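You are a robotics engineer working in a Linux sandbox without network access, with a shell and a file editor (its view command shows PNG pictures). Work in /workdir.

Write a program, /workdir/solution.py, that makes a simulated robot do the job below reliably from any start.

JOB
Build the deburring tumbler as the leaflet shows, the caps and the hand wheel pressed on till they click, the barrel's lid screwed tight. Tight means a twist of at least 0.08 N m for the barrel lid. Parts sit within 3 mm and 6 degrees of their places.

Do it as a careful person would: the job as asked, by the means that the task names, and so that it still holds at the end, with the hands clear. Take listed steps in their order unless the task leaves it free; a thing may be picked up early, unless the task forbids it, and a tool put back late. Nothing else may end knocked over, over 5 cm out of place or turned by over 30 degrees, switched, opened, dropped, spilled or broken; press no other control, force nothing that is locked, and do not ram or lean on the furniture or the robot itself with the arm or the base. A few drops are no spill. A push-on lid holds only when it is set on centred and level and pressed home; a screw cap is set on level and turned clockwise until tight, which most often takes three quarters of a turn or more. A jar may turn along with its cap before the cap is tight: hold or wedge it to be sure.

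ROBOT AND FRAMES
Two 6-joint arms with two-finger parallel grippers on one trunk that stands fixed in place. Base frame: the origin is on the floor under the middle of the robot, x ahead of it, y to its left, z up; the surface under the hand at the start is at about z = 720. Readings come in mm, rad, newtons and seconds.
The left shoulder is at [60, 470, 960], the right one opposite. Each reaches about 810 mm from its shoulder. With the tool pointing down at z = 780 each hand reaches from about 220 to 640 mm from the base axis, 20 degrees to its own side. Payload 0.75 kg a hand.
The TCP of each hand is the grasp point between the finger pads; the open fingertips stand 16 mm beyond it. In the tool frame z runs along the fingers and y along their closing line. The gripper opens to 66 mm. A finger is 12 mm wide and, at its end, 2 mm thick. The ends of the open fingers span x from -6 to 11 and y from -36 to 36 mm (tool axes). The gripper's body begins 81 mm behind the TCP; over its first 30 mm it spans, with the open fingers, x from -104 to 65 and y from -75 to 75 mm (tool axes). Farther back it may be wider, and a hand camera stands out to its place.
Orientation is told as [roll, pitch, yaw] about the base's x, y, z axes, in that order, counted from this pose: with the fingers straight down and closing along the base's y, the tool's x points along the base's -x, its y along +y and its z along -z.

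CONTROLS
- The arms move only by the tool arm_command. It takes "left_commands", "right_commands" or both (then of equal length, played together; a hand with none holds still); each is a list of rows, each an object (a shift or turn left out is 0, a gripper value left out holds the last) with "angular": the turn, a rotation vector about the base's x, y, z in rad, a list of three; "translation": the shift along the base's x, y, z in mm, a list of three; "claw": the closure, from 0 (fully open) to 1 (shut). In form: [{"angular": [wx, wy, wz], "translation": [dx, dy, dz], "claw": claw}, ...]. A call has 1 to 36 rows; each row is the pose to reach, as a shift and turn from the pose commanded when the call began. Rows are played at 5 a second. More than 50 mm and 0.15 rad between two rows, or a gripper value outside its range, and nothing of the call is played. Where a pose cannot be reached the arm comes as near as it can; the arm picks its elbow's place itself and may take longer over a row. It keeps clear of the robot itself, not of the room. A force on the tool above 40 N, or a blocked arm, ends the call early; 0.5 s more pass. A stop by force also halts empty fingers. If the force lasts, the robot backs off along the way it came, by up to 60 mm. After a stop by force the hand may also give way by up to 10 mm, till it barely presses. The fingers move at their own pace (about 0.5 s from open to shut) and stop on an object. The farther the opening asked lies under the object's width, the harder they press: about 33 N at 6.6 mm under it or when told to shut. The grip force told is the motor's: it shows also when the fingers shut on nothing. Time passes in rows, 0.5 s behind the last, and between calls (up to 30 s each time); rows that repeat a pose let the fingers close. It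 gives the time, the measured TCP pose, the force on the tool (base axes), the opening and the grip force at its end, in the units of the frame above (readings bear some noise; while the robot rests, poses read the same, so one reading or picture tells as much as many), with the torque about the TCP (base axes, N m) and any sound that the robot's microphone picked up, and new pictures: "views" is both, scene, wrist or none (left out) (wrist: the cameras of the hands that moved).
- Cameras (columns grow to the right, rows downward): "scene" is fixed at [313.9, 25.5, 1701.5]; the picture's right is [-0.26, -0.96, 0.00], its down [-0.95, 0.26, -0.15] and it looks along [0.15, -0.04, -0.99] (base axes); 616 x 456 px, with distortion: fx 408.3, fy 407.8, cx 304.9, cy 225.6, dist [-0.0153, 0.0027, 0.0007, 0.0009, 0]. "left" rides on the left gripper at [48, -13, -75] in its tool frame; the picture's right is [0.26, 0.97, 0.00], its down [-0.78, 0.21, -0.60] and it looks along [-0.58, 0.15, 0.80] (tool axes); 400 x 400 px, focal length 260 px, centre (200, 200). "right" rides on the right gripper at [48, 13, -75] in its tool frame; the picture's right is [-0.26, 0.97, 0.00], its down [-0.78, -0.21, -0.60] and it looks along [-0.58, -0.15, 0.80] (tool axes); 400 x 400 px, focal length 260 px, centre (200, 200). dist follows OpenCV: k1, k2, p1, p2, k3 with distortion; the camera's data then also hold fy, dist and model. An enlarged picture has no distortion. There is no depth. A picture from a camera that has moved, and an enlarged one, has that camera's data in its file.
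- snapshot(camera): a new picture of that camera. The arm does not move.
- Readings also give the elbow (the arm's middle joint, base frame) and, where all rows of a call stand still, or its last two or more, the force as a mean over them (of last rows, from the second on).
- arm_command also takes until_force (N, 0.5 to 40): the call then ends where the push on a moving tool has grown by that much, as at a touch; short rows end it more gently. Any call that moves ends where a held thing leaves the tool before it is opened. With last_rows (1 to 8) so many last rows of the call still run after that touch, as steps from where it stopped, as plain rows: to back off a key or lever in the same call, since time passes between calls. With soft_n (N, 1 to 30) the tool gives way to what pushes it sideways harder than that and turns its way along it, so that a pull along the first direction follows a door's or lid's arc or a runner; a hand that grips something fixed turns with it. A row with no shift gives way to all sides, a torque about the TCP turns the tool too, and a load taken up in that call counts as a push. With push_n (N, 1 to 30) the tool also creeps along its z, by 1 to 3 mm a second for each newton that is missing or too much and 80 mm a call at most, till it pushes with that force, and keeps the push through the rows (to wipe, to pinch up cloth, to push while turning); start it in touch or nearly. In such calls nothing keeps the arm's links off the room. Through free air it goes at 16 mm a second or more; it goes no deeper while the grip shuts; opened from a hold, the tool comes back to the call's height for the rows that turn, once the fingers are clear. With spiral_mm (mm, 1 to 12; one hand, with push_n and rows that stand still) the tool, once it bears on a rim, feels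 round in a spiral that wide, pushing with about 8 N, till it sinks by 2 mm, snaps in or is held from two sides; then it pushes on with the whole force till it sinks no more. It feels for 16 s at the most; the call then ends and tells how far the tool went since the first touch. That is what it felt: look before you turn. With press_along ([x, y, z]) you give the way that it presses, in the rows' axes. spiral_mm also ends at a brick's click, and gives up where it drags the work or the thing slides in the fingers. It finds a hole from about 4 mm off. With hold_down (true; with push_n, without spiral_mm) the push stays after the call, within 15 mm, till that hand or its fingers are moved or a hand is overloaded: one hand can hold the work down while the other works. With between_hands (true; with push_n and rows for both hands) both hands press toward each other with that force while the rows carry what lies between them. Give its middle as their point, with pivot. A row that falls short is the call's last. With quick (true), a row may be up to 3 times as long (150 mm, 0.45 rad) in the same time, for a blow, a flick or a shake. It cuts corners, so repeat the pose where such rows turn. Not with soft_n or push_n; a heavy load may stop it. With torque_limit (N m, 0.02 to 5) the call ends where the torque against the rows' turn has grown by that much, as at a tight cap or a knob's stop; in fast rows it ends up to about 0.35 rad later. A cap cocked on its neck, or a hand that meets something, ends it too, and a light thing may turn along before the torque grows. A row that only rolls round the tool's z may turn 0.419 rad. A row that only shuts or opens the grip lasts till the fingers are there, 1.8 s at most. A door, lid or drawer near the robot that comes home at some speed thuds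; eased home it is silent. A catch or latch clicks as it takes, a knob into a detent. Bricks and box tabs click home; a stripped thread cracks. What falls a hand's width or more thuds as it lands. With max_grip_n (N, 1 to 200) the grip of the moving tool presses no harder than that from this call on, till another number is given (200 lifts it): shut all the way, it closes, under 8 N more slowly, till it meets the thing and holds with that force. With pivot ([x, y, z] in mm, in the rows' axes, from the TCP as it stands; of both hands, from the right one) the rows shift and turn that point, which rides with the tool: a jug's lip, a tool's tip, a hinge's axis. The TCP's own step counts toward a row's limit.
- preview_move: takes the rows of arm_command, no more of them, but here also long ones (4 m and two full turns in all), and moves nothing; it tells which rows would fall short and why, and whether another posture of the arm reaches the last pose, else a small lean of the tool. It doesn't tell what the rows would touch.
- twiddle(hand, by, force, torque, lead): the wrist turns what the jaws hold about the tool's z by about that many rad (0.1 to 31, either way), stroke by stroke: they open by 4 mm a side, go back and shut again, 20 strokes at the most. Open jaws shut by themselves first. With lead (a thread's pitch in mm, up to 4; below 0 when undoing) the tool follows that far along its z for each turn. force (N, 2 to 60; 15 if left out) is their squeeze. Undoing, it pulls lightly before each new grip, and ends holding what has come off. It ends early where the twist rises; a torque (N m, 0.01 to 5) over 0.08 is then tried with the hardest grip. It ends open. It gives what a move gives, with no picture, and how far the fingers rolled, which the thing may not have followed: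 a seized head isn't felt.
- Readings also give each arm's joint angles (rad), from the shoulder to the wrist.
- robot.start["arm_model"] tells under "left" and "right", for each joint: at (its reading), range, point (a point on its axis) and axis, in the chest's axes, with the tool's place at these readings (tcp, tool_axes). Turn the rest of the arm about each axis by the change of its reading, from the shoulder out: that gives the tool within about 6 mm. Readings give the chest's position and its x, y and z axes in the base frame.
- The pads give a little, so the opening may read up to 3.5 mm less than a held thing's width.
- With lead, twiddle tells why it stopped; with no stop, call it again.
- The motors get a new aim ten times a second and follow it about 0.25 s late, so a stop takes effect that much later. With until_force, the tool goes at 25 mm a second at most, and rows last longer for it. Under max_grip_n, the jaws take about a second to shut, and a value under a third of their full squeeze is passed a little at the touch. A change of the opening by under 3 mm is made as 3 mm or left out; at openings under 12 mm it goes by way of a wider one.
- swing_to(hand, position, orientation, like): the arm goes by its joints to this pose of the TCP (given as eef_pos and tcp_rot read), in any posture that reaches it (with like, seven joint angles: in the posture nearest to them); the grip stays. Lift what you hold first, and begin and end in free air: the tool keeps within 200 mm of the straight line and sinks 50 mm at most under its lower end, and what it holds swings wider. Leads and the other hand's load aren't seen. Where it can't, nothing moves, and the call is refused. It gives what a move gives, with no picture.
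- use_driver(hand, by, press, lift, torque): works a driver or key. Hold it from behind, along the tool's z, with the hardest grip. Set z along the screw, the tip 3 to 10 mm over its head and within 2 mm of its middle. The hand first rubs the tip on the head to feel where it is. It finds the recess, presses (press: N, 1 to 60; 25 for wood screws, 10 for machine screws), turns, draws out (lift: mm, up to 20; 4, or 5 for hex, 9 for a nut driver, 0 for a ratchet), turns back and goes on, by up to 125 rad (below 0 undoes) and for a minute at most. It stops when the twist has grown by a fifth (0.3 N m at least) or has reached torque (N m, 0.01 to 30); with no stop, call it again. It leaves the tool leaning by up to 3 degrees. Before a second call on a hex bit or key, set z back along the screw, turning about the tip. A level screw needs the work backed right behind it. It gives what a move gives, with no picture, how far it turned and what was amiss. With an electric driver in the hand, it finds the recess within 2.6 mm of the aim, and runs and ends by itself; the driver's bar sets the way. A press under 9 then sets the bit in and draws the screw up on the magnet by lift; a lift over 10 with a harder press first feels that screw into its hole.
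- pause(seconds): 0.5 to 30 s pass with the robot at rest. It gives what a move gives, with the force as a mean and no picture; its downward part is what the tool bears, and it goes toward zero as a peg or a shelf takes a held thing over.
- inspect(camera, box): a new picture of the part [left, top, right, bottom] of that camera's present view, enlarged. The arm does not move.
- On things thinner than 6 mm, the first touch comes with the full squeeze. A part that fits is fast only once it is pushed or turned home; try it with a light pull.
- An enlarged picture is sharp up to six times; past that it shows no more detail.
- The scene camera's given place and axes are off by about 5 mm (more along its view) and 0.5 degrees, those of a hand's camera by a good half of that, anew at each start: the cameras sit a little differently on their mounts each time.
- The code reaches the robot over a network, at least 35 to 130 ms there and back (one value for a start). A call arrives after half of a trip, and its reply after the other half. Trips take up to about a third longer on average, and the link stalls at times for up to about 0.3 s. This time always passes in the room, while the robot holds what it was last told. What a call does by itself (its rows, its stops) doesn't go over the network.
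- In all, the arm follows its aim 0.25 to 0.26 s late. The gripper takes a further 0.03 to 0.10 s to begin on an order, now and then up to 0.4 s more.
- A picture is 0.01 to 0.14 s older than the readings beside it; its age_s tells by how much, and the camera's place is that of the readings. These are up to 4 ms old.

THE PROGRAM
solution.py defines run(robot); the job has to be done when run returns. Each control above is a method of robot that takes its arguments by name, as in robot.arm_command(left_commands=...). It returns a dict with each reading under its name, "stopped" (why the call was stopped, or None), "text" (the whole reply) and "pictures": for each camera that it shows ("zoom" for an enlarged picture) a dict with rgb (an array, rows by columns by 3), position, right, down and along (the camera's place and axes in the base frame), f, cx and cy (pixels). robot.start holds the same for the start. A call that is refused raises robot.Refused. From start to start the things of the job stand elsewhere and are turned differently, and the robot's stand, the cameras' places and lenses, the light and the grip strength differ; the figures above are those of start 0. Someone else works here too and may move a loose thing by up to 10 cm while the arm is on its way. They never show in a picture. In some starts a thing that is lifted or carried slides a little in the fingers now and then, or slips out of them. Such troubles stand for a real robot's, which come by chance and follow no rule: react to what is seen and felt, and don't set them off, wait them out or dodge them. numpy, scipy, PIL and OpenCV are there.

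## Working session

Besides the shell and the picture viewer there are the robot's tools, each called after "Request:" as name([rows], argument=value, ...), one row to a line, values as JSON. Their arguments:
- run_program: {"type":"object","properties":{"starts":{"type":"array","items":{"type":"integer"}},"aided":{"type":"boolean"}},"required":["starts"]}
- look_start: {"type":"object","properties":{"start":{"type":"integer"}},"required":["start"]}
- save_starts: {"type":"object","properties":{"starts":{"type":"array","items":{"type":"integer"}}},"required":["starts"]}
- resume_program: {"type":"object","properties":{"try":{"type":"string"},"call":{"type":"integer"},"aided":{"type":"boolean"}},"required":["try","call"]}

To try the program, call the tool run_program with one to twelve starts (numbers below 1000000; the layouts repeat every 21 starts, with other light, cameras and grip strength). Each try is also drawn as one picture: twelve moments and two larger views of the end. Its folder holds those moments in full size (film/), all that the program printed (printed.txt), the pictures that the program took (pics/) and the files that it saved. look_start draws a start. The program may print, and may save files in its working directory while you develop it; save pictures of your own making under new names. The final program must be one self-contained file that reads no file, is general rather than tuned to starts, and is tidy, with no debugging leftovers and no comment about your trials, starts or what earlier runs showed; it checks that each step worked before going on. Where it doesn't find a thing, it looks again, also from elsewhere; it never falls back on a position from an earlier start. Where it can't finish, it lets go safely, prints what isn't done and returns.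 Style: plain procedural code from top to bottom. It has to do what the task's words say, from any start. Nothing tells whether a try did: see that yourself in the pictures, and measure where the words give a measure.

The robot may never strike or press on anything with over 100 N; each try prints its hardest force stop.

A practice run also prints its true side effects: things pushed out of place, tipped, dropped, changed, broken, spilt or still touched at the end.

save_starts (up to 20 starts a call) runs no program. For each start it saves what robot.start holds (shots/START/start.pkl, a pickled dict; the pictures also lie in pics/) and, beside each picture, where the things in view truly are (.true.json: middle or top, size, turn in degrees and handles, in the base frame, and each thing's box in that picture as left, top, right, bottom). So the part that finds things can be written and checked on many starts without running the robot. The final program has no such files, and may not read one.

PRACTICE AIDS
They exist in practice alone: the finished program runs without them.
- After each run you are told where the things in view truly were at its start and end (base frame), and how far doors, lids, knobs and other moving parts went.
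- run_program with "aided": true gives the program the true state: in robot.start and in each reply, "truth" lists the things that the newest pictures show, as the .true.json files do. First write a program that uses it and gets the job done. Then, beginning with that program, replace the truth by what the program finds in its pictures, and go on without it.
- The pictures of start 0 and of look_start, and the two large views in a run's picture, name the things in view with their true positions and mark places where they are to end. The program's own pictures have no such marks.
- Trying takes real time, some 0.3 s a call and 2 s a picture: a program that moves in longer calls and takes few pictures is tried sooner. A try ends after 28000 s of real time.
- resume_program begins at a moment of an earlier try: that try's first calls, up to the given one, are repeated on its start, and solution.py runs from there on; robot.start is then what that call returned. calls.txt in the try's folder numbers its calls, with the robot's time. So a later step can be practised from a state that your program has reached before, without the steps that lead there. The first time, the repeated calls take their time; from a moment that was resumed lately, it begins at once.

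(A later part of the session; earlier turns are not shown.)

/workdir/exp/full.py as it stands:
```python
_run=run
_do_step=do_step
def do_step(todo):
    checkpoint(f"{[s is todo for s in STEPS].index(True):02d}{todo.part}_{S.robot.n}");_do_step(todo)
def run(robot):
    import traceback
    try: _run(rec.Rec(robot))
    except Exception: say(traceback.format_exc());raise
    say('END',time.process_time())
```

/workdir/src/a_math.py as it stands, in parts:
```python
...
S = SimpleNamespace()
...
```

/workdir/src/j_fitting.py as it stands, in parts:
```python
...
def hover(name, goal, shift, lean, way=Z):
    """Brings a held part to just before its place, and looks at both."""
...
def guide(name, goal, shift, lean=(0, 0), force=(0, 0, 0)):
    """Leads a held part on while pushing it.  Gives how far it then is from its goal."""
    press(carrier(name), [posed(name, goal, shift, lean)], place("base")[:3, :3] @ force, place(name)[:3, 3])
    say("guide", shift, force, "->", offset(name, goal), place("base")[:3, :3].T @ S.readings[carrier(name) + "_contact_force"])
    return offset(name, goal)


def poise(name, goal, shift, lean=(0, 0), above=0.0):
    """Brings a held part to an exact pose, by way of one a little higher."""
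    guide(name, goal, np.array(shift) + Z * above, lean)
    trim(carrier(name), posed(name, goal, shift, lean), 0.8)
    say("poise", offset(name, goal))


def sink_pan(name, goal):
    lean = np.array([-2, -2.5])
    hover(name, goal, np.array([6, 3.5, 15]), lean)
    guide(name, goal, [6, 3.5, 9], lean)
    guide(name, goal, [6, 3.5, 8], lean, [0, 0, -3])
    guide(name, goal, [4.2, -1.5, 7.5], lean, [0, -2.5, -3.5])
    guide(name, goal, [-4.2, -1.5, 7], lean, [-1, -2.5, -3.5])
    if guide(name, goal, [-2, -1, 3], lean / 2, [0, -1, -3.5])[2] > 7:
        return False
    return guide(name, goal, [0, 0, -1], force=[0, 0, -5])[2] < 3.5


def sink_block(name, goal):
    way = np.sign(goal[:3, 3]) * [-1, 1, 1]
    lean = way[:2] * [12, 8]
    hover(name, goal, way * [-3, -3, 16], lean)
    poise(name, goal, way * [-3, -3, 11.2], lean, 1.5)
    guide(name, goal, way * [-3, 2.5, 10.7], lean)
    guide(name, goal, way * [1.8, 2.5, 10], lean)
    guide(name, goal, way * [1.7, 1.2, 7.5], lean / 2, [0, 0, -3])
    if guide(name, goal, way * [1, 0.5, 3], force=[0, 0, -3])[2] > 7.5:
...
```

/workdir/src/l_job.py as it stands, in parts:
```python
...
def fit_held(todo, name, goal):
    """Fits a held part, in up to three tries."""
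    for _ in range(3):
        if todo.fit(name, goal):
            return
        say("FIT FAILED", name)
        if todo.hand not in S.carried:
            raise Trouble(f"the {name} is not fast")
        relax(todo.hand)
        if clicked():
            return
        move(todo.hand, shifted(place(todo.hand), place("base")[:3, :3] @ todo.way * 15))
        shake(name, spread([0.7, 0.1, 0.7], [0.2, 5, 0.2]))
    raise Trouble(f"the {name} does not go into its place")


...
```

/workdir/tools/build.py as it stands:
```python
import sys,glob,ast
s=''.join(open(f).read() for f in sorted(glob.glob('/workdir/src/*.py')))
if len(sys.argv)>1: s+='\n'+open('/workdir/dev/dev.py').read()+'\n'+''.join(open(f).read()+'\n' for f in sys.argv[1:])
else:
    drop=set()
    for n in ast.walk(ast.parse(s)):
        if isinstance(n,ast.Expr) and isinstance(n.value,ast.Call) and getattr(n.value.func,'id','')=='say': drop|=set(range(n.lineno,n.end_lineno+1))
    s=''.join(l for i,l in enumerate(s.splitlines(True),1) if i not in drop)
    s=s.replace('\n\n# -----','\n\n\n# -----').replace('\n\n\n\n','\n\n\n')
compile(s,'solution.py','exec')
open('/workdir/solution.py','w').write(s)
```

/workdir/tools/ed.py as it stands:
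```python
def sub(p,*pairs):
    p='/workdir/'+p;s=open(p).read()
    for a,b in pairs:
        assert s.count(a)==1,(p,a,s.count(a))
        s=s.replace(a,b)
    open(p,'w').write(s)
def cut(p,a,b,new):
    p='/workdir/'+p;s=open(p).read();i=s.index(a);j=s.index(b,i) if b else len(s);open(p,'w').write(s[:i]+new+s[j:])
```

```bash
cd /workdir && cat src/b_shapes.py | head -80 && cat src/f_motion.py
```

```text
# ---------------------------------------------------------------- shapes
# A shape has points on its edges (position, tangent, the normals of both faces, weight), round
# walls about its z axis, and convex solids that hide what lies behind them.

STEP = 1.5


def line(a, b, first, second, weight=1.0, trim=0.8):
    a, b = np.array(a, float), np.array(b, float)
    length = norm(b - a)
    along = np.linspace(trim, length - trim, max(2, int((length - 2 * trim) / STEP) + 1))
    rest = np.r_[unit(b - a), first, second, weight]
    return np.c_[a + along[:, None] * unit(b - a), np.tile(rest, (len(along), 1))]


def rectangle(centre, half_x, half_y, face, outward=1, weight=1.0, trim=0.8):
    corners = np.array(centre) + np.array([[-1, -1, 0], [1, -1, 0], [1, 1, 0], [-1, 1, 0]]) * [half_x, half_y, 0]
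    return np.vstack([line(corners[i], corners[(i + 1) % 4], face, outward * side, weight, trim)
                      for i, side in enumerate((-Y, X, Y, -X))])


def uprights(half_x, half_y, low, high, weight=1.0):
    return np.vstack([line([a * half_x, b * half_y, low], [a * half_x, b * half_y, high], a * X, b * Y, weight)
                      for a in (-1, 1) for b in (-1, 1)])


def circle(radius, height, first, second, weight=1.0):
    """The faces' normals are given as (outward, upward)."""
    angles = np.linspace(0, 2 * np.pi, int(2 * np.pi * radius / STEP), endpoint=False)
    out = np.c_[np.cos(angles), np.sin(angles), 0 * angles]
    return np.c_[out * radius + height * Z, np.cross(Z, out), unit(out * first[0] + Z * first[1]),
                 unit(out * second[0] + Z * second[1]), weight + 0 * angles]


def corners(low, high):
    return np.array([[x, y, z] for x in (low[0], high[0]) for y in (low[1], high[1]) for z in (low[2], high[2])], float)


def drum(radius, low, high):
    angles = np.arange(16) * np.pi / 8
    return np.array([[radius * np.cos(a), radius * np.sin(a), z] for a in angles for z in (low, high)])


def tray(outer, inner, floor, top):
    """The floor and the four walls of an open box, from its half sizes."""
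    (x, y), (u, v) = outer, inner
    return [corners([-x, -y, 0], [x, y, floor])] + [corners([a, b, 0], [c, d, top]) for a, b, c, d in (
        (-x, -y, -u, y), (u, -y, x, y), (-x, -y, x, -v), (-x, v, x, y))]


def make_shape(edges, bodies, tubes=(), tint=None, crease=0.7, rough=0.13):
    solids = [np.unique(np.round(ConvexHull(body).equations, 6), axis=0) for body in bodies]
    points = np.vstack(bodies)
    middle = (points.min(0) + points.max(0)) / 2
    return SimpleNamespace(edges=np.vstack(edges) if edges else np.zeros((0, 13)), solids=solids, bodies=bodies,
                           tubes=tubes, tint=tint, crease=crease, rough=rough, middle=middle,
                           radius=np.linalg.norm(points - middle, axis=1).max())


def disc(radius, low, high, weight=1.0):
    """Both rims of a round body."""
    return np.vstack([circle(radius, low, (1, 0), (0, -1), weight), circle(radius, high, (1, 0), (0, 1), weight)])


def block_shape(slot=4.6, floor=33.5):
    edges = [uprights(7.95, 11.95, 0, 46), rectangle([0, 0, 0], 7.95, 11.95, -Z)]
    for side in (-1, 1):
        edges.append(rectangle([0, side * (11.95 + slot) / 2, 45.95], 7.95, (11.95 - slot) / 2, Z))
        edges += [line([end * 7.95, side * slot, floor + slot], [end * 7.95, side * slot, 46], end * X, -side * Y, 0.6)
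                  for end in (-1, 1)]
    return make_shape(edges, [corners([-8, -12, 0], [8, 12, floor]), corners([-8, -12, 0], [8, -slot, 46]),
                              corners([-8, slot, 0], [8, 12, 46])], tint="pale", crease=0.5)


def cap_shape(length=10.85, width=14.85, leg=12.25, lip=6.4):
    edges = [rectangle([0, 0, 11.9], length, width, Z), uprights(length, width, 0, 11.9, 0.7)]
    for side in (-1, 1):
        edges += [line([-length, side * width, 0], [length, side * width, 0], side * Y, -Z),
                  line([side * length, -leg, lip], [side * length, leg, lip], side * X, -Z, 0.6)]
        edges += [line([end * length, side * leg, 0], [end * length, side * leg, lip], end * X, -side * Y, 0.6)

# ---------------------------------------------------------------- moving
# A joint moves only when its aim leads it by its friction's worth, so each aim is set ahead by that much.

STIFFNESS = np.array([72.0, 195.0, 175.0, 40.0, 42.0, 20.0])


def slack(arm, joints):
    """The middle and the half width of the range of leads under which each joint stands still."""
    tool, axes, points = chain(arm, joints)
    wrist, tip = np.cross(axes, points[4] - points)[:, 2], np.cross(axes, tool[:3, 3] - points)[:, 2]
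    sag = (wrist * [0, 23.0, 21.1, 0, 0, 0] + tip * [0, 17.6, 7.9, 43.7, 18.8, 0]) * 1e-6
    return sag, np.array([2.7, 2.75, 10.3, 2.2, 2.7, 1.9]) * 1e-3 + abs(sag) * [0, 0.57, -0.53, 0, 0, 0]


def at_rest(arm, joints):
    """The aim under which the joints stay, pressing on nothing."""
    return joints + slack(arm, joints)[0]


def joints_for(hand, target, near=None):
    """The readings at which the hand truly is at the target."""
    arm = S.arms[hand]
    flange = target @ inverse(S.things[hand].local)
    near = (arm.joints if near is None else near) + arm.offsets
    joints = posture(arm, flange, near, 603.0, -0.02)
    if joints is None:
        raise Trouble(f"the {hand} arm cannot reach {np.round(target[:3, 3])}")
    return refine(arm, flange, joints, near[3]) - arm.offsets


def cut_short(hand, reply):
    return reply["stopped"] or (hand + " hand out of reach" in reply["text"] and "out of reach")


def command(aims, claw=None, **options):
    """Plays a list of joint aims for each hand that is given."""
    for hand, path in aims.items():
        start = forward(S.arms[hand], S.arms[hand].aim)
        steps = [difference(forward(S.arms[hand], joints), start) for joints in path]
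        options[hand + "_commands"] = [dict(translation=step[:3].tolist(), angular=step[3:].tolist(),
                                            **({} if claw is None else {"claw": claw})) for step in steps]
    reply = take_readings(S.robot.arm_command(**options))
    for hand, path in aims.items():
        arm = S.arms[hand]
        arm.aim = path[-1]
        if cut_short(hand, reply):
            arm.aim, arm.wish, arm.bias, arm.in_step = at_rest(arm, arm.joints), arm.joints, np.zeros(6), False
    return reply


def take_aim(hand):
    """Makes the commanded pose known again, in free air."""
    arm = S.arms[hand]
    if not arm.in_step:
        arm.aim = at_rest(arm, arm.joints)
        aim = forward(arm, arm.aim)
        take_readings(S.robot.swing_to(hand=hand, position=aim[:3, 3].tolist(), like=S.readings[hand + "_joint angles"],
                                       orientation=Rotation.from_matrix(aim[:3, :3] @ FLIP).as_euler("xyz").tolist()))
        arm.in_step = True


def lead(hand, path, start):
    """The aims under which the joints follow a path."""
    arm = S.arms[hand]
    centre, band = slack(arm, start)
    share, aims = np.clip((arm.aim - arm.bias - start - centre) / band, -1, 1), []
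    for last, joints in zip([start, *path], path):
        centre, band = slack(arm, joints)
        share = np.clip(share + (joints - last) / 0.0012, -1, 1)
        aims.append(joints + centre + share * band)
    return aims


def paced(hand, path, pace):
    """Points along a joint path, one for each row, that start and stop gently."""
    poses = [forward(S.arms[hand], joints) for joints in path]
    steps = np.array([difference(b, a) for a, b in zip(poses, poses[1:])])
    rows = np.r_[0, np.cumsum(np.max([np.linalg.norm(steps[:, :3], axis=1) / pace,
                                      np.linalg.norm(steps[:, 3:], axis=1) / min(0.1, pace / 150),
                                      abs(np.diff(path, axis=0)).max(1) / 0.15], axis=0) + 1e-6)]
    count = int(np.ceil(rows[-1])) + 2
    speed = np.minimum(1.0, np.minimum(np.arange(count) + 1, count - np.arange(count)) / 3)
    marks = np.cumsum(speed) / speed.sum() * rows[-1]
    return np.array([np.interp(marks, rows, column) for column in np.transpose(path)]).T


def divided(arm, aims):
    """The aims, with more between those that lie too far apart for one row."""
    result = [arm.aim]
    for aim in aims:
        step = difference(forward(arm, aim), forward(arm, result[-1]))
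        result += list(np.linspace(result[-1], aim, int(max(norm(step[:3]) / 45, norm(step[3:]) / 0.13)) + 2)[1:])
    return result[1:]


def follow(hand, path, pace=30.0, claw=None, bias=np.zeros(6)):
    """Moves along a joint path, at about pace mm a row.  The bias is a further lead, which makes a force."""
    arm = S.arms[hand]
    aims = lead(hand, paced(hand, path, pace), path[0])
    aims = divided(arm, aims + np.linspace(arm.bias, bias, 4)[np.minimum(np.arange(len(aims)) + 1, 3)])
    arm.wish, arm.bias = path[-1], bias
    for part in np.array_split(aims, (len(aims) + 35) // 36):
        reason = cut_short(hand, command({hand: part}, claw))
        if reason:
            raise Trouble(f"the {hand} arm did not get there: {reason}")


def straight(hand, start, targets):
    """A joint path that takes the tool along lines from one pose to the next."""
    path = [start]
    for target in targets:
        now = forward(S.arms[hand], path[-1] + S.arms[hand].offsets) @ S.things[hand].local
        step = difference(target, now)
        count = int(max(norm(step[:3]) / 20, norm(step[3:]) / 0.08)) + 1
        for share in np.arange(1, count + 1) / count:
            path.append(joints_for(hand, nudged(now, step * share), path[-1]))
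    return path


def move(hand, target, pace=15.0, claw=None):
    follow(hand, straight(hand, S.arms[hand].joints, [target]), pace, claw)


def bias_for(arm, force, point):
    """The lead that makes the hand push with a force (N) at a point."""
    return jacobian(arm, arm.joints + arm.offsets, point)[:3].T @ force / 1000 / STIFFNESS


def press(hand, targets, force, point, pace=1.5):
    """Goes through poses while pushing."""
    follow(hand, straight(hand, S.arms[hand].wish, targets), pace, bias=bias_for(S.arms[hand], force, point))


def relax(hand):
    """Stops pressing, and stays."""
    arm = S.arms[hand]
    rest = at_rest(arm, arm.joints)
    command({hand: np.linspace(arm.aim, rest, int(abs(rest - arm.aim).sum() / 0.06) + 3)[1:]})
    arm.wish, arm.bias = arm.joints, np.zeros(6)


def trim(hand, target, tolerance=(1.0, 1.0, 1.5), tries=5):
    """Corrects the hand's pose in small steps, each time moving only the joints that are off."""
    arm = S.arms[hand]
    extra = np.zeros(6)
    for _ in range(tries):
        miss = difference(target, place(hand))
        if np.all(abs(miss[:3]) < tolerance) and norm(miss[3:]) < 0.7 * DEG:
            return
        before, (centre, band) = arm.joints, slack(arm, arm.joints)
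        slope = jacobian(arm, arm.joints) / np.r_[np.broadcast_to(tolerance, 3), [0.6 * DEG] * 3][:, None]
        wanted, chosen = miss / np.r_[np.broadcast_to(tolerance, 3), [0.6 * DEG] * 3], np.ones(6, bool)
        for _ in range(6):
            step = np.zeros(6)
            step[chosen] = np.linalg.solve(slope[:, chosen].T @ slope[:, chosen] + 400 * np.eye(chosen.sum()),
                                           slope[:, chosen].T @ wanted)
            least = np.where(chosen, abs(step), 1).argmin()
            if abs(step[least]) > 0.002 or chosen.sum() == 1:
                break
            chosen[least] = False
        command({hand: [before + step + centre + np.sign(step) * (band + extra)]})
        arm.wish = arm.joints
        extra = np.where(chosen & (abs(arm.joints - before) < 0.3 * abs(step)), extra + 0.002, 0)


def set_claw(hand, width):
    command({hand: [S.arms[hand].aim]}, float(np.clip(1 - width / 66, 0, 1)))


def shut(hand, width, force=200):
    """Shuts the fingers on something that is about so wide."""
    command({hand: [S.arms[hand].aim]}, 1.0, max_grip_n=force)
    if S.arms[hand].width > width + 2.5:
        command({hand: [S.arms[hand].aim] * 4}, 1.0)
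    if not width - 6 < S.arms[hand].width < width + 2.5:
        raise Trouble(f"the {hand} fingers stopped at {S.arms[hand].width} mm, not at about {width}")
```

```bash
cd /workdir && cat tools/fails.py && cat tools/seat.py && cat tools/sum.sh && cat tools/res.sh && ls runs | tail -30
```

```text
import re,glob,sys,numpy as np
np.set_printoptions(precision=1,suppress=True,linewidth=190)
num=lambda s:np.array([float(x) for x in re.findall(r'-?\d+\.?\d*(?:e-?\d+)?',s)])
what=sys.argv[1];ok=[];n=0
for f in sorted(sum([glob.glob(f'/workdir/runs/{p}*/dev.txt') for p in sys.argv[2:]],[])):
    if '054_start20' in f and f[-9] in '56' or '056_start225' in f: continue
    seq=None;name=''
    for l in open(f):
        if '==== take' in l: name=l.split()[3]
        if '] hover' in l: seq=[];sg=np.sign(num(l.split('hover')[1]));sg[2]=1
        if seq is None or name!=what: continue
        if what=='cap': sg[0]=1
        if '] guide' in l:
            v=num(l.split('->')[1])[:3]*sg
            if what!='cap' or len(seq)<9: seq.append(v)
        if '] poise' in l: seq[-1]=num(l.split('poise')[1])*sg
        if 'FIT FAILED' in l: print(f.split('/')[-2],l.split()[0],*seq);seq=None
        if '] done' in l: ok.append(seq);seq=None
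k=min(map(len,ok));A=np.array([s[:k] for s in ok]);print(len(ok),'ok');print('mean',*A.mean(0));print('sd  ',*A.std(0))
import re,glob,sys,numpy as np
np.set_printoptions(precision=2,suppress=True,linewidth=170)
R={}
num=lambda s:np.array([float(x) for x in re.findall(r'-?\d+\.?\d*(?:e-?\d+)?',s)])
for f in sorted(sum([glob.glob(f'/workdir/runs/{p}*/dev.txt') for p in sys.argv[1:]],[])):
    L=open(f).read().splitlines();z=None
    for i,l in enumerate(L):
        if ' guide ' in l: z=num(l.split('->')[1])[:3]
        m=re.search(r'in place (pan|block|drive|idle)( \d)? (\S+) (\S+) (.*)',l)
        if m and 'obs right' in L[i-1] and i+1<len(L):
            t=re.search(r'TRUE \D+?\[(.*?)\] yaw (\S+) tilt (\S+)',L[i+1])
            R.setdefault(m[1],[]).append((f.split('/')[-2],z[2],float(m[4]),num(m[5]),(num(t[1]),t[3]) if t else L[i+1][:50]))
for k,v in R.items():
    print(k,len(v),'guide z',np.percentile([x[1] for x in v],[5,50,90,97]),'misfit',np.percentile([x[2] for x in v],[50,90,97]),'z',np.percentile([x[3][2] for x in v],[3,50,90,97]))
    for x in sorted(v,key=lambda x:-x[2])[:5]: print('   ',*x)
#!/bin/bash
# short summary of each try of a run
for d in /workdir/runs/${1}_*; do echo "== $d $(tail -n 1 $d/calls.txt | cut -c1-20)"; grep -v " obs \|  fits" $d/dev.txt | grep "TROUBLE\|FAILED\| !! \|done \|Trace\|Error\|final\|END" | grep -v "heard: snap'\]$" | sed 's/np.float64//g; s/base \[491.0, -110.0, 730.0\] -135.0//; s/TRUE [a-z ]*//' | grep -v "done \(pan\|block\|cap\|drive\|idle\).*tilt 9\?[01] $" | cut -c1-${W:-170} | head -${2:-14}; done
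#!/bin/bash
# usage: res.sh cp1 cp2 ... : builds a program that resumes from whichever checkpoint fits
cd /workdir; python3 -c "
import sys,os;print('CPS=',[os.path.abspath(p) for p in sys.argv[1:]])" "$@" > /tmp/cps.py
python3 tools/build.py /tmp/cps.py exp/res.py $X exp/full.py
054_start205
054_start206
054_start207
054_start208
054_start210
054_start211
054_start212
054_start213
054_start214
054_start215
055_start205
055_start206
055_start212
055_start216
055_start217
055_start218
055_start219
055_start220
056_start221
056_start222
056_start223
056_start224
056_start225
056_start226
056_start227
056_start228
056_start229
056_start231
056_start232
056_start233
```

```bash
cd /workdir && python3 tools/fails.py block 05 047 048 049 | cut -c1-220 | tail -40; grep -n "pan_shape" -A14 src/b_shapes.py | head -40
```

```text
047_start46 [163] [ 2.7  3.1 11.1] [ 4.4 -0.  10.3] [-2.  -2.9 11.8] [-2.7 -2.7 10.6] [-3.6 -2.2  9.3]
047_start46 [244] [ 2.6  2.9 11.1] [ 2.5 -1.8 11.4] [-2.5 -3.2 11.6] [-3.4 -3.5 10.3] [-3.9 -3.3  8.9]
047_start49 [327] [ 2.5  2.4 12. ] [ 3.8 -1.6 12.4] [-0.1 -3.1 11.4] [-1.5 -2.7  9.4] [ 0.3 -2.3  7.8]
047_start49 [342] [ 2.9  2.3 11.2] [ 4.  -2.8 11.9] [-0.9 -2.8 11.2] [-1.6 -2.9  9.5] [-0.  -2.5  7.6]
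047_start49 [357] [ 3.   2.4 10.9] [ 3.  -1.2 10.9] [-0.9 -1.9 11.1] [-1.3 -1.4  9.7] [-0.5 -1.4  7.8]
051_start202 [128] [ 3.2  3.2 10.9] [ 1.5 -2.4 12. ] [-1.8 -2.3 12.3] [-2.4 -1.8 10.9] [-2.8 -1.6  9.3]
054_start210 [207] [ 4.   2.9 11.6] [ 2.4 -1.3 11.5] [-0.8 -0.6 11.3] [-1.  -0.1  9.9] [-1.2  0.7  8.2]
054_start211 [176] [ 3.1  2.5 10.5] [ 1.4 -3.5 12.9] [-2.6 -4.5 12.5] [-3.2 -4.5 11.4] [-3.9 -4.8  9.7]
054_start212 [131] [ 2.6  3.2 11.3] [ 0.7  0.  12.3] [-0.9  0.5 11.9] [-1.3  1.1 10.3] [-1.7  1.8  8.7]
054_start215 [134] [ 3.4  2.9 11.6] [ 1.5 -1.5 11.8] [-1.7 -1.4 12. ] [-2.7 -1.6  9.9] [-3.2 -1.9  8.1]
055_start219 [186] [ 3.3  3.5 11.3] [ 2.4 -2.8 12.1] [-1.6 -3.  12.3] [-2.1 -2.9 10.9] [-2.6 -2.7  9.6]
056_start222 [126] [ 4.   3.2 10.8] [ 1.7 -2.5 13.2] [-1.4 -2.6 11.2] [-1.5 -2.1  9.8] [-3.1 -1.7  8.6]
056_start223 [135] [ 3.1  2.6 11.7] [ 3.6 -0.2 10.8] [-1.7 -2.6 11.2] [-1.5 -2.1  9.9] [-2.2 -1.4  8.3]
056_start223 [148] [ 3.2  2.6 11.6] [ 3.7 -2.6 10.8] [-1.9 -2.6 11.1] [-1.7 -2.3  9.5] [-1.8 -2.   8.3]
056_start223 [160] [ 3.3  3.5 11.8] [4.3 0.2 9.6] [-0.8 -0.5 10.7] [-0.8 -0.2  9.3] [-0.6  0.2  7.5]
056_start232 [183] [ 2.8  2.6 12. ] [ 0.2 -0.9 12.4] [-1.2 -0.8 12.2] [-1.  -0.8 10.8] [-1.1 -1.2  8.9]
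156 ok
mean [ 2.9  3.  11.3] [ 2.9 -0.2 10.7] [-0.2 -0.3 10.3] [-0.6  0.1  5. ] [-0.9 -0.1  0.7] [-0.4 -0.1 -0.3]
sd   [0.6 0.4 0.5] [0.7 0.6 0.6] [0.4 0.4 1. ] [1.  0.4 1.5] [1.2 0.5 0.7] [0.7 0.5 0.5]
110:def pan_shape(length=51.3, width=28.4, top=19.4):
111-    edges = [rectangle([0, 0, top], length, width, Z, trim=4), rectangle([0, 0, 0.5], length, width, -Z, weight=0.3, trim=4)]
112-    return make_shape(edges, tray((length, width), (length - 3, width - 3), 1.5, top), crease=0.1)
113-
114-
115-@lru_cache(maxsize=None)
116-def finger_shape(width):
117-    """Both fingers in the tool's frame."""
118-    edges, bodies = [], []
119-    for side in (-1, 1):
120-        spots = np.array([[-1.3, 0, 16], [9.17, 0.31, 16], [-24.3, 6.22, -50], [17.81, 21.99, -30], [9.17, 0, 16],
121-                          [-1.3, 0.5, 16], [-12, 22, -30], [32, 6, -46], [20, 26, -50], [-14, 26, -50]])
122-        spots[:, 1] = side * (spots[:, 1] + width / 2 + 0.14)
123-        bodies.append(spots)
124-        edges += [line(spots[0], spots[4], -side * Y, Z), line(spots[0], spots[2], -side * Y, -X),
--
141:SHAPES = {"base": BASE, "pan": pan_shape(), "block": block_shape(), "drive": roller_shape(103),
142-          "idle": roller_shape(81), "cap": cap_shape(), "wheel": wheel_shape(), "barrel": barrel_shape(),
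143-          "lid": lid_shape()}
```

```bash
cd /workdir && cp -r src bak/src_2300 && grep -n "S = \|S\.mishaps\b" src/*.py | head -20 && sed -n 1,40p src/d_arms.py && grep -n "def set_up" -A22 src/*.py
```

```text
src/a_math.py:14:S = SimpleNamespace()
src/a_math.py:15:HANDS = ("left", "right")
src/b_shapes.py:132:SOCKETS = [(-72.0, 21.0), (-72.0, -21.0), (72.0, 21.0), (72.0, -21.0)]
src/b_shapes.py:141:SHAPES = {"base": BASE, "pan": pan_shape(), "block": block_shape(), "drive": roller_shape(103),
src/c_vision.py:4:BLURS = (1.0, 2.0, 4.0)
src/d_arms.py:4:JOINTS = [0, 1, 3, 4, 5, 6]
src/e_world.py:137:    S.fitted, S.carried, S.calibrated, S.doubted, S.mishaps, S.sounds, S.busy = {}, {}, set(), [], Counter(), "", "right"
src/f_motion.py:5:STIFFNESS = np.array([72.0, 195.0, 175.0, 40.0, 42.0, 20.0])
src/h_planning.py:7:AXIS = 77.8
src/h_planning.py:34:ROLLERS = ("drive", "idle")
src/h_planning.py:36:ROLLER_GRIPS = grips(0, 180, (15, 10, 5, 25, 35, 40, 45), 18, LYING) + grips(0, 0, (0, 10, -10), 18, LYING, 1) \
src/h_planning.py:38:FITTING_GRIPS = {
src/h_planning.py:47:MOVING_GRIPS = {
src/h_planning.py:61:RESTS = {"block": [UPRIGHT, ON_SIDE, ON_EDGE, OVERTURNED], "cap": [UPRIGHT, ON_SIDE, ON_EDGE, OVERTURNED],
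src/h_planning.py:65:SPANS = {"pan": [(10, 180, 57)], "block": [(23, 180, 24), (21, 90, 16)], "cap": [(6.5, 180, 30), (9, 90, 22)],
src/i_handling.py:49:    S.mishaps[name] += 1
src/i_handling.py:62:    S.mishaps[name] = 0
src/i_handling.py:151:    S.mishaps[name] = 2
src/i_handling.py:153:    S.mishaps[name] = 0
src/k_finding.py:5:KINDS = {"barrel": ("yellow", 1200, 9000), "pan": ("pale", 3000, 9500), "drive": ("red", 700, 2600),

# ---------------------------------------------------------------- the arms' geometry

JOINTS = [0, 1, 3, 4, 5, 6]
FLIP = np.diag([-1.0, 1.0, -1.0])


def chain(arm, joints):
    """The tool's pose, and each joint's axis and a point on it."""
    motion, axes, points = np.eye(4), np.empty((6, 3)), np.empty((6, 3))
    for i in range(6):
        axes[i], points[i] = motion[:3, :3] @ arm.axes[i], apply(motion, arm.points[i])
        rotation = turn(arm.axes[i] * joints[i])
        motion = motion @ pose(arm.points[i] - rotation @ arm.points[i], rotation)
    return motion @ arm.tool, axes, points


def forward(arm, joints):
    return chain(arm, joints)[0]


def jacobian(arm, joints, pivot=None):
    tool, axes, points = chain(arm, joints)
    return np.vstack([np.cross(axes, (tool[:3, 3] if pivot is None else pivot) - points).T, axes.T])


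def make_arm(model, chest):
    at = np.array(model["at"])[JOINTS]
    axes = Rotation.from_matrix(np.array(model["tool_axes"]).T).as_matrix()
    arm = SimpleNamespace(axes=unit(np.array(model["axis"])[JOINTS]) @ chest[:3, :3].T,
                          points=apply(chest, np.array(model["point"])[JOINTS]), tool=chest @ pose(model["tcp"], axes),
                          limits=np.array(model["range"])[JOINTS], joints=at, offsets=np.zeros(6),
                          aim=at, wish=at, bias=np.zeros(6), in_step=False)
    arm.tool, arm.axes, arm.points = chain(arm, -at)
    arm.shoulder = arm.points[1]
    arm.upper, arm.lower = arm.points[2] - arm.points[1], arm.points[4] - arm.points[2]
    arm.wrist = apply(inverse(arm.tool), arm.points[4])
    return arm


src/e_world.py:134:def set_up(robot):
src/e_world.py-135-    start = robot.start
src/e_world.py-136-    S.robot, S.readings, S.things, S.arms, S.covariance = robot, {}, {}, {}, np.zeros((0, 0))
src/e_world.py-137-    S.fitted, S.carried, S.calibrated, S.doubted, S.mishaps, S.sounds, S.busy = {}, {}, set(), [], Counter(), "", "right"
src/e_world.py-138-    S.balance = {camera: np.ones(3, np.float32) for camera in HANDS + ("scene",)}
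src/e_world.py-139-    S.lenses = {camera: make_view(picture, camera) for camera, picture in start["pictures"].items()}
src/e_world.py-140-    chest = pose(start["chest position"], Rotation.from_matrix(np.array(start["chest axes"]).T).as_matrix())
src/e_world.py-141-    for hand in HANDS:
src/e_world.py-142-        arm = S.arms[hand] = make_arm(start["arm_model"][hand], chest)
src/e_world.py-143-        arm.slot, arm.width = new_slot(np.array([1.2, 1.5, 1.5, 2.8, 2.8, 2.8]) * DEG), None
src/e_world.py-144-        settle(hand, None, np.eye(4), FLEX, HAND)
src/e_world.py-145-        settle(hand + " fingers", hand, np.eye(4), np.zeros(6))
src/e_world.py-146-    take_readings(start)
src/e_world.py-147-    for hand in HANDS:
src/e_world.py-148-        settle(hand + " camera", hand, inverse(S.arms[hand].told) @ S.lenses[hand].place, spread(3.0, 0.3))
src/e_world.py-149-    S.trunk = TRUNK, inverse(chest), apply(chest, TRUNK.middle)
src/e_world.py-150-    settle("table", None, pose([0, 0, TABLE]), spread([7, 7, 2], [0, 0, 0.5]))
src/e_world.py-151-    settle("scene camera", "table", shifted(S.lenses["scene"].place, -TABLE * Z), spread([5, 5, 10], 0.5))
src/e_world.py-152-    settle("edge", "table", pose([0, -2000, 0]), np.zeros(6))
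src/e_world.py-153-
src/e_world.py-154-
src/e_world.py-155-TABLE = 720.0
src/e_world.py-156-
```

```bash
cd /workdir && cat > /tmp/e.py <<'EOF'
exec(open('/workdir/tools/ed.py').read())
sub('src/j_fitting.py',
('''    guide(name, goal, [-4.2, -1.5, 7], lean, [-1, -2.5, -3.5])
''','''    for x in (-4.2, -6):
        if guide(name, goal, [x, -1.5, 7], lean, [-1, -2.5, -3.5])[0] > x + 3:
            break
'''),
('''        return False
    return guide(name, goal, [0, 0, -1], force=[0, 0, -5])[2] < 3.5


def sink_block(name, goal):
    way = np.sign(goal[:3, 3]) * [-1, 1, 1]
    lean = way[:2] * [12, 8]
    hover(name, goal, way * [-3, -3, 16], lean)
    poise(name, goal, way * [-3, -3, 11.2], lean, 1.5)
    guide(name, goal, way * [-3, 2.5, 10.7], lean)
    guide(name, goal, way * [1.8, 2.5, 10], lean)
''','''        return False
    return guide(name, goal, [0, 0, -1], force=[0, 0, -5])[2] < 2


def sink_block(name, goal):
    way, height = np.sign(goal[:3, 3]) * [-1, 1, 1], 11.1 - 0.8 * S.misses
    lean = way[:2] * [12, 8]
    hover(name, goal, way * [-3, -3, 16], lean)
    poise(name, goal, way * [-3, -3, height], lean, 1.5)
    guide(name, goal, way * [-3, 2.5, height - 0.8], lean)
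    guide(name, goal, way * [1.8, 2.5, height - 1.4], lean)
'''),
('''        return False
    return guide(name, goal, [0, 0, -1], force=[0, 0, -5])[2] < 3.5


def lay_roller''','''        return False
    return guide(name, goal, [0, 0, -1], force=[0, 0, -5])[2] < 2.8


def lay_roller'''))
sub('src/b_shapes.py',('length=51.3, width=28.4, top=19.4','length=51.3, width=28.1, top=19.4'))
sub('src/l_job.py',('''    for _ in range(3):
        if todo.fit(name, goal):''','''    for misses in range(3):
        S.misses = misses
        if todo.fit(name, goal):'''),
('''    """Fits a held part, in up to three tries."""''','''    """Fits a held part.  After a miss it is lifted and looked at anew."""'''))
EOF
python3 /tmp/e.py && python3 tools/build.py exp/full.py && python3 tools/seat.py 055 056 | cut -c1-200
```

```text
pan 20 guide z [-2.78 -0.85  0.82  1.84] misfit [0.82 1.12 1.16] z [ 7.6   8.32  9.17 11.02]
    056_start233 0.8 1.19 [-2.94 -1.    8.17 -0.24  0.26  0.23] (array([ 0.7, -0.7, 20. ]), '0')
    055_start205 -3.0 1.14 [-2.12 -0.21  7.69  0.07 -2.33 -0.13] (array([-0.7, -0.7, 20. ]), '0')
    056_start224 -1.84 1.12 [-3.12 -0.31  8.91 -0.25 -0.23  0.48] (array([-1.4,  0. , 20. ]), '0')
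    056_start223 -2.29 1.11 [-1.75 -0.9   7.67 -0.09 -2.64  0.49] (array([ 0.7, -0.7, 20. ]), '0')
    056_start225 3.0 1.03 [ 1.17 -0.64 13.   -0.01 -3.93  0.25] (array([ 3.5, -0.7, 25. ]), '6')
block 80 guide z [-0.82 -0.18  0.2   0.58] misfit [0.19 0.31 0.41] z [ 9.68 10.17 10.55 10.73]
    055_start220 -0.12 0.73 [73.71 20.4  11.43  0.42 -0.62 -0.89] (array([71.4, 20.5, 33. ]), '0')
    055_start219 -0.21 0.44 [-73.47  21.09   9.71   0.23   0.44   0.07] (array([-72.8,  20.5,  33. ]), '0')
    055_start205 -0.57 0.42 [-73.4  -21.23   9.85   0.07   0.47   0.32] (array([-72.8, -21.9,  33. ]), '0')
    055_start216 -1.01 0.4 [-72.99  21.63   9.49   0.66  -0.08   0.02] (array([-72.8,  21.9,  33. ]), '0')
    055_start212 0.77 0.38 [-71.27  20.23  10.74  -0.23  -0.5    0.09] (array([-72.8,  20.5,  33. ]), '0')
drive 20 guide z [-0.12  0.17  1.15  1.61] misfit [0.28 0.56 0.81] z [46.74 47.38 47.77 48.18]
    056_start225 1.87 1.13 [  -2.18  -18.82   48.18 -125.75   -1.21 -127.53] (array([  9.2, -19.1,  48. ]), '90')
    055_start205 0.95 0.56 [ -1.6  -20.53  47.42 125.57  -0.19 128.87] (array([  9.2, -20.5,  47. ]), '90')
    055_start206 0.07 0.56 [  -1.67  -21.17   47.44 -126.58   -0.55 -127.79] (array([  9.2, -20.5,  47. ]), '90')
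    055_start219 0.09 0.55 [   1.63  -21.2    46.78 -125.1     0.16 -129.09] (array([ 11.3, -21.2,  47. ]), '90')
    055_start218 -0.11 0.53 [  -1.58  -21.21   47.21 -126.02   -0.16 -127.92] (array([  9.9, -21.2,  47. ]), '90')
idle 20 guide z [-0.27 -0.07  0.47  1.36] misfit [0.22 0.47 1.14] z [46.45 47.36 47.59 48.25]
    056_start225 2.24 1.74 [ -4.7   19.53  49.12 125.7   -1.74 128.31] [370] TROUBLE the idle is not seen at its place
    055_start220 -0.01 0.68 [  -2.04   20.91   47.49 -126.85   -0.4  -127.43] (array([-1.4, 21.2, 47. ]), '90')
    056_start232 -0.75 0.45 [   0.81   20.74   46.35 -125.72   -0.29 -128.76] (array([ 0.7, 20.5, 47. ]), '90')
    056_start233 -0.25 0.43 [  -0.94   21.07   46.53 -125.67    0.13 -128.44] (array([ 0. , 21.2, 47. ]), '90')
    056_start222 0.7 0.37 [   1.02   20.58   47.59 -125.6     0.18 -128.88] (array([ 0.7, 20.5, 47. ]), '90')
```

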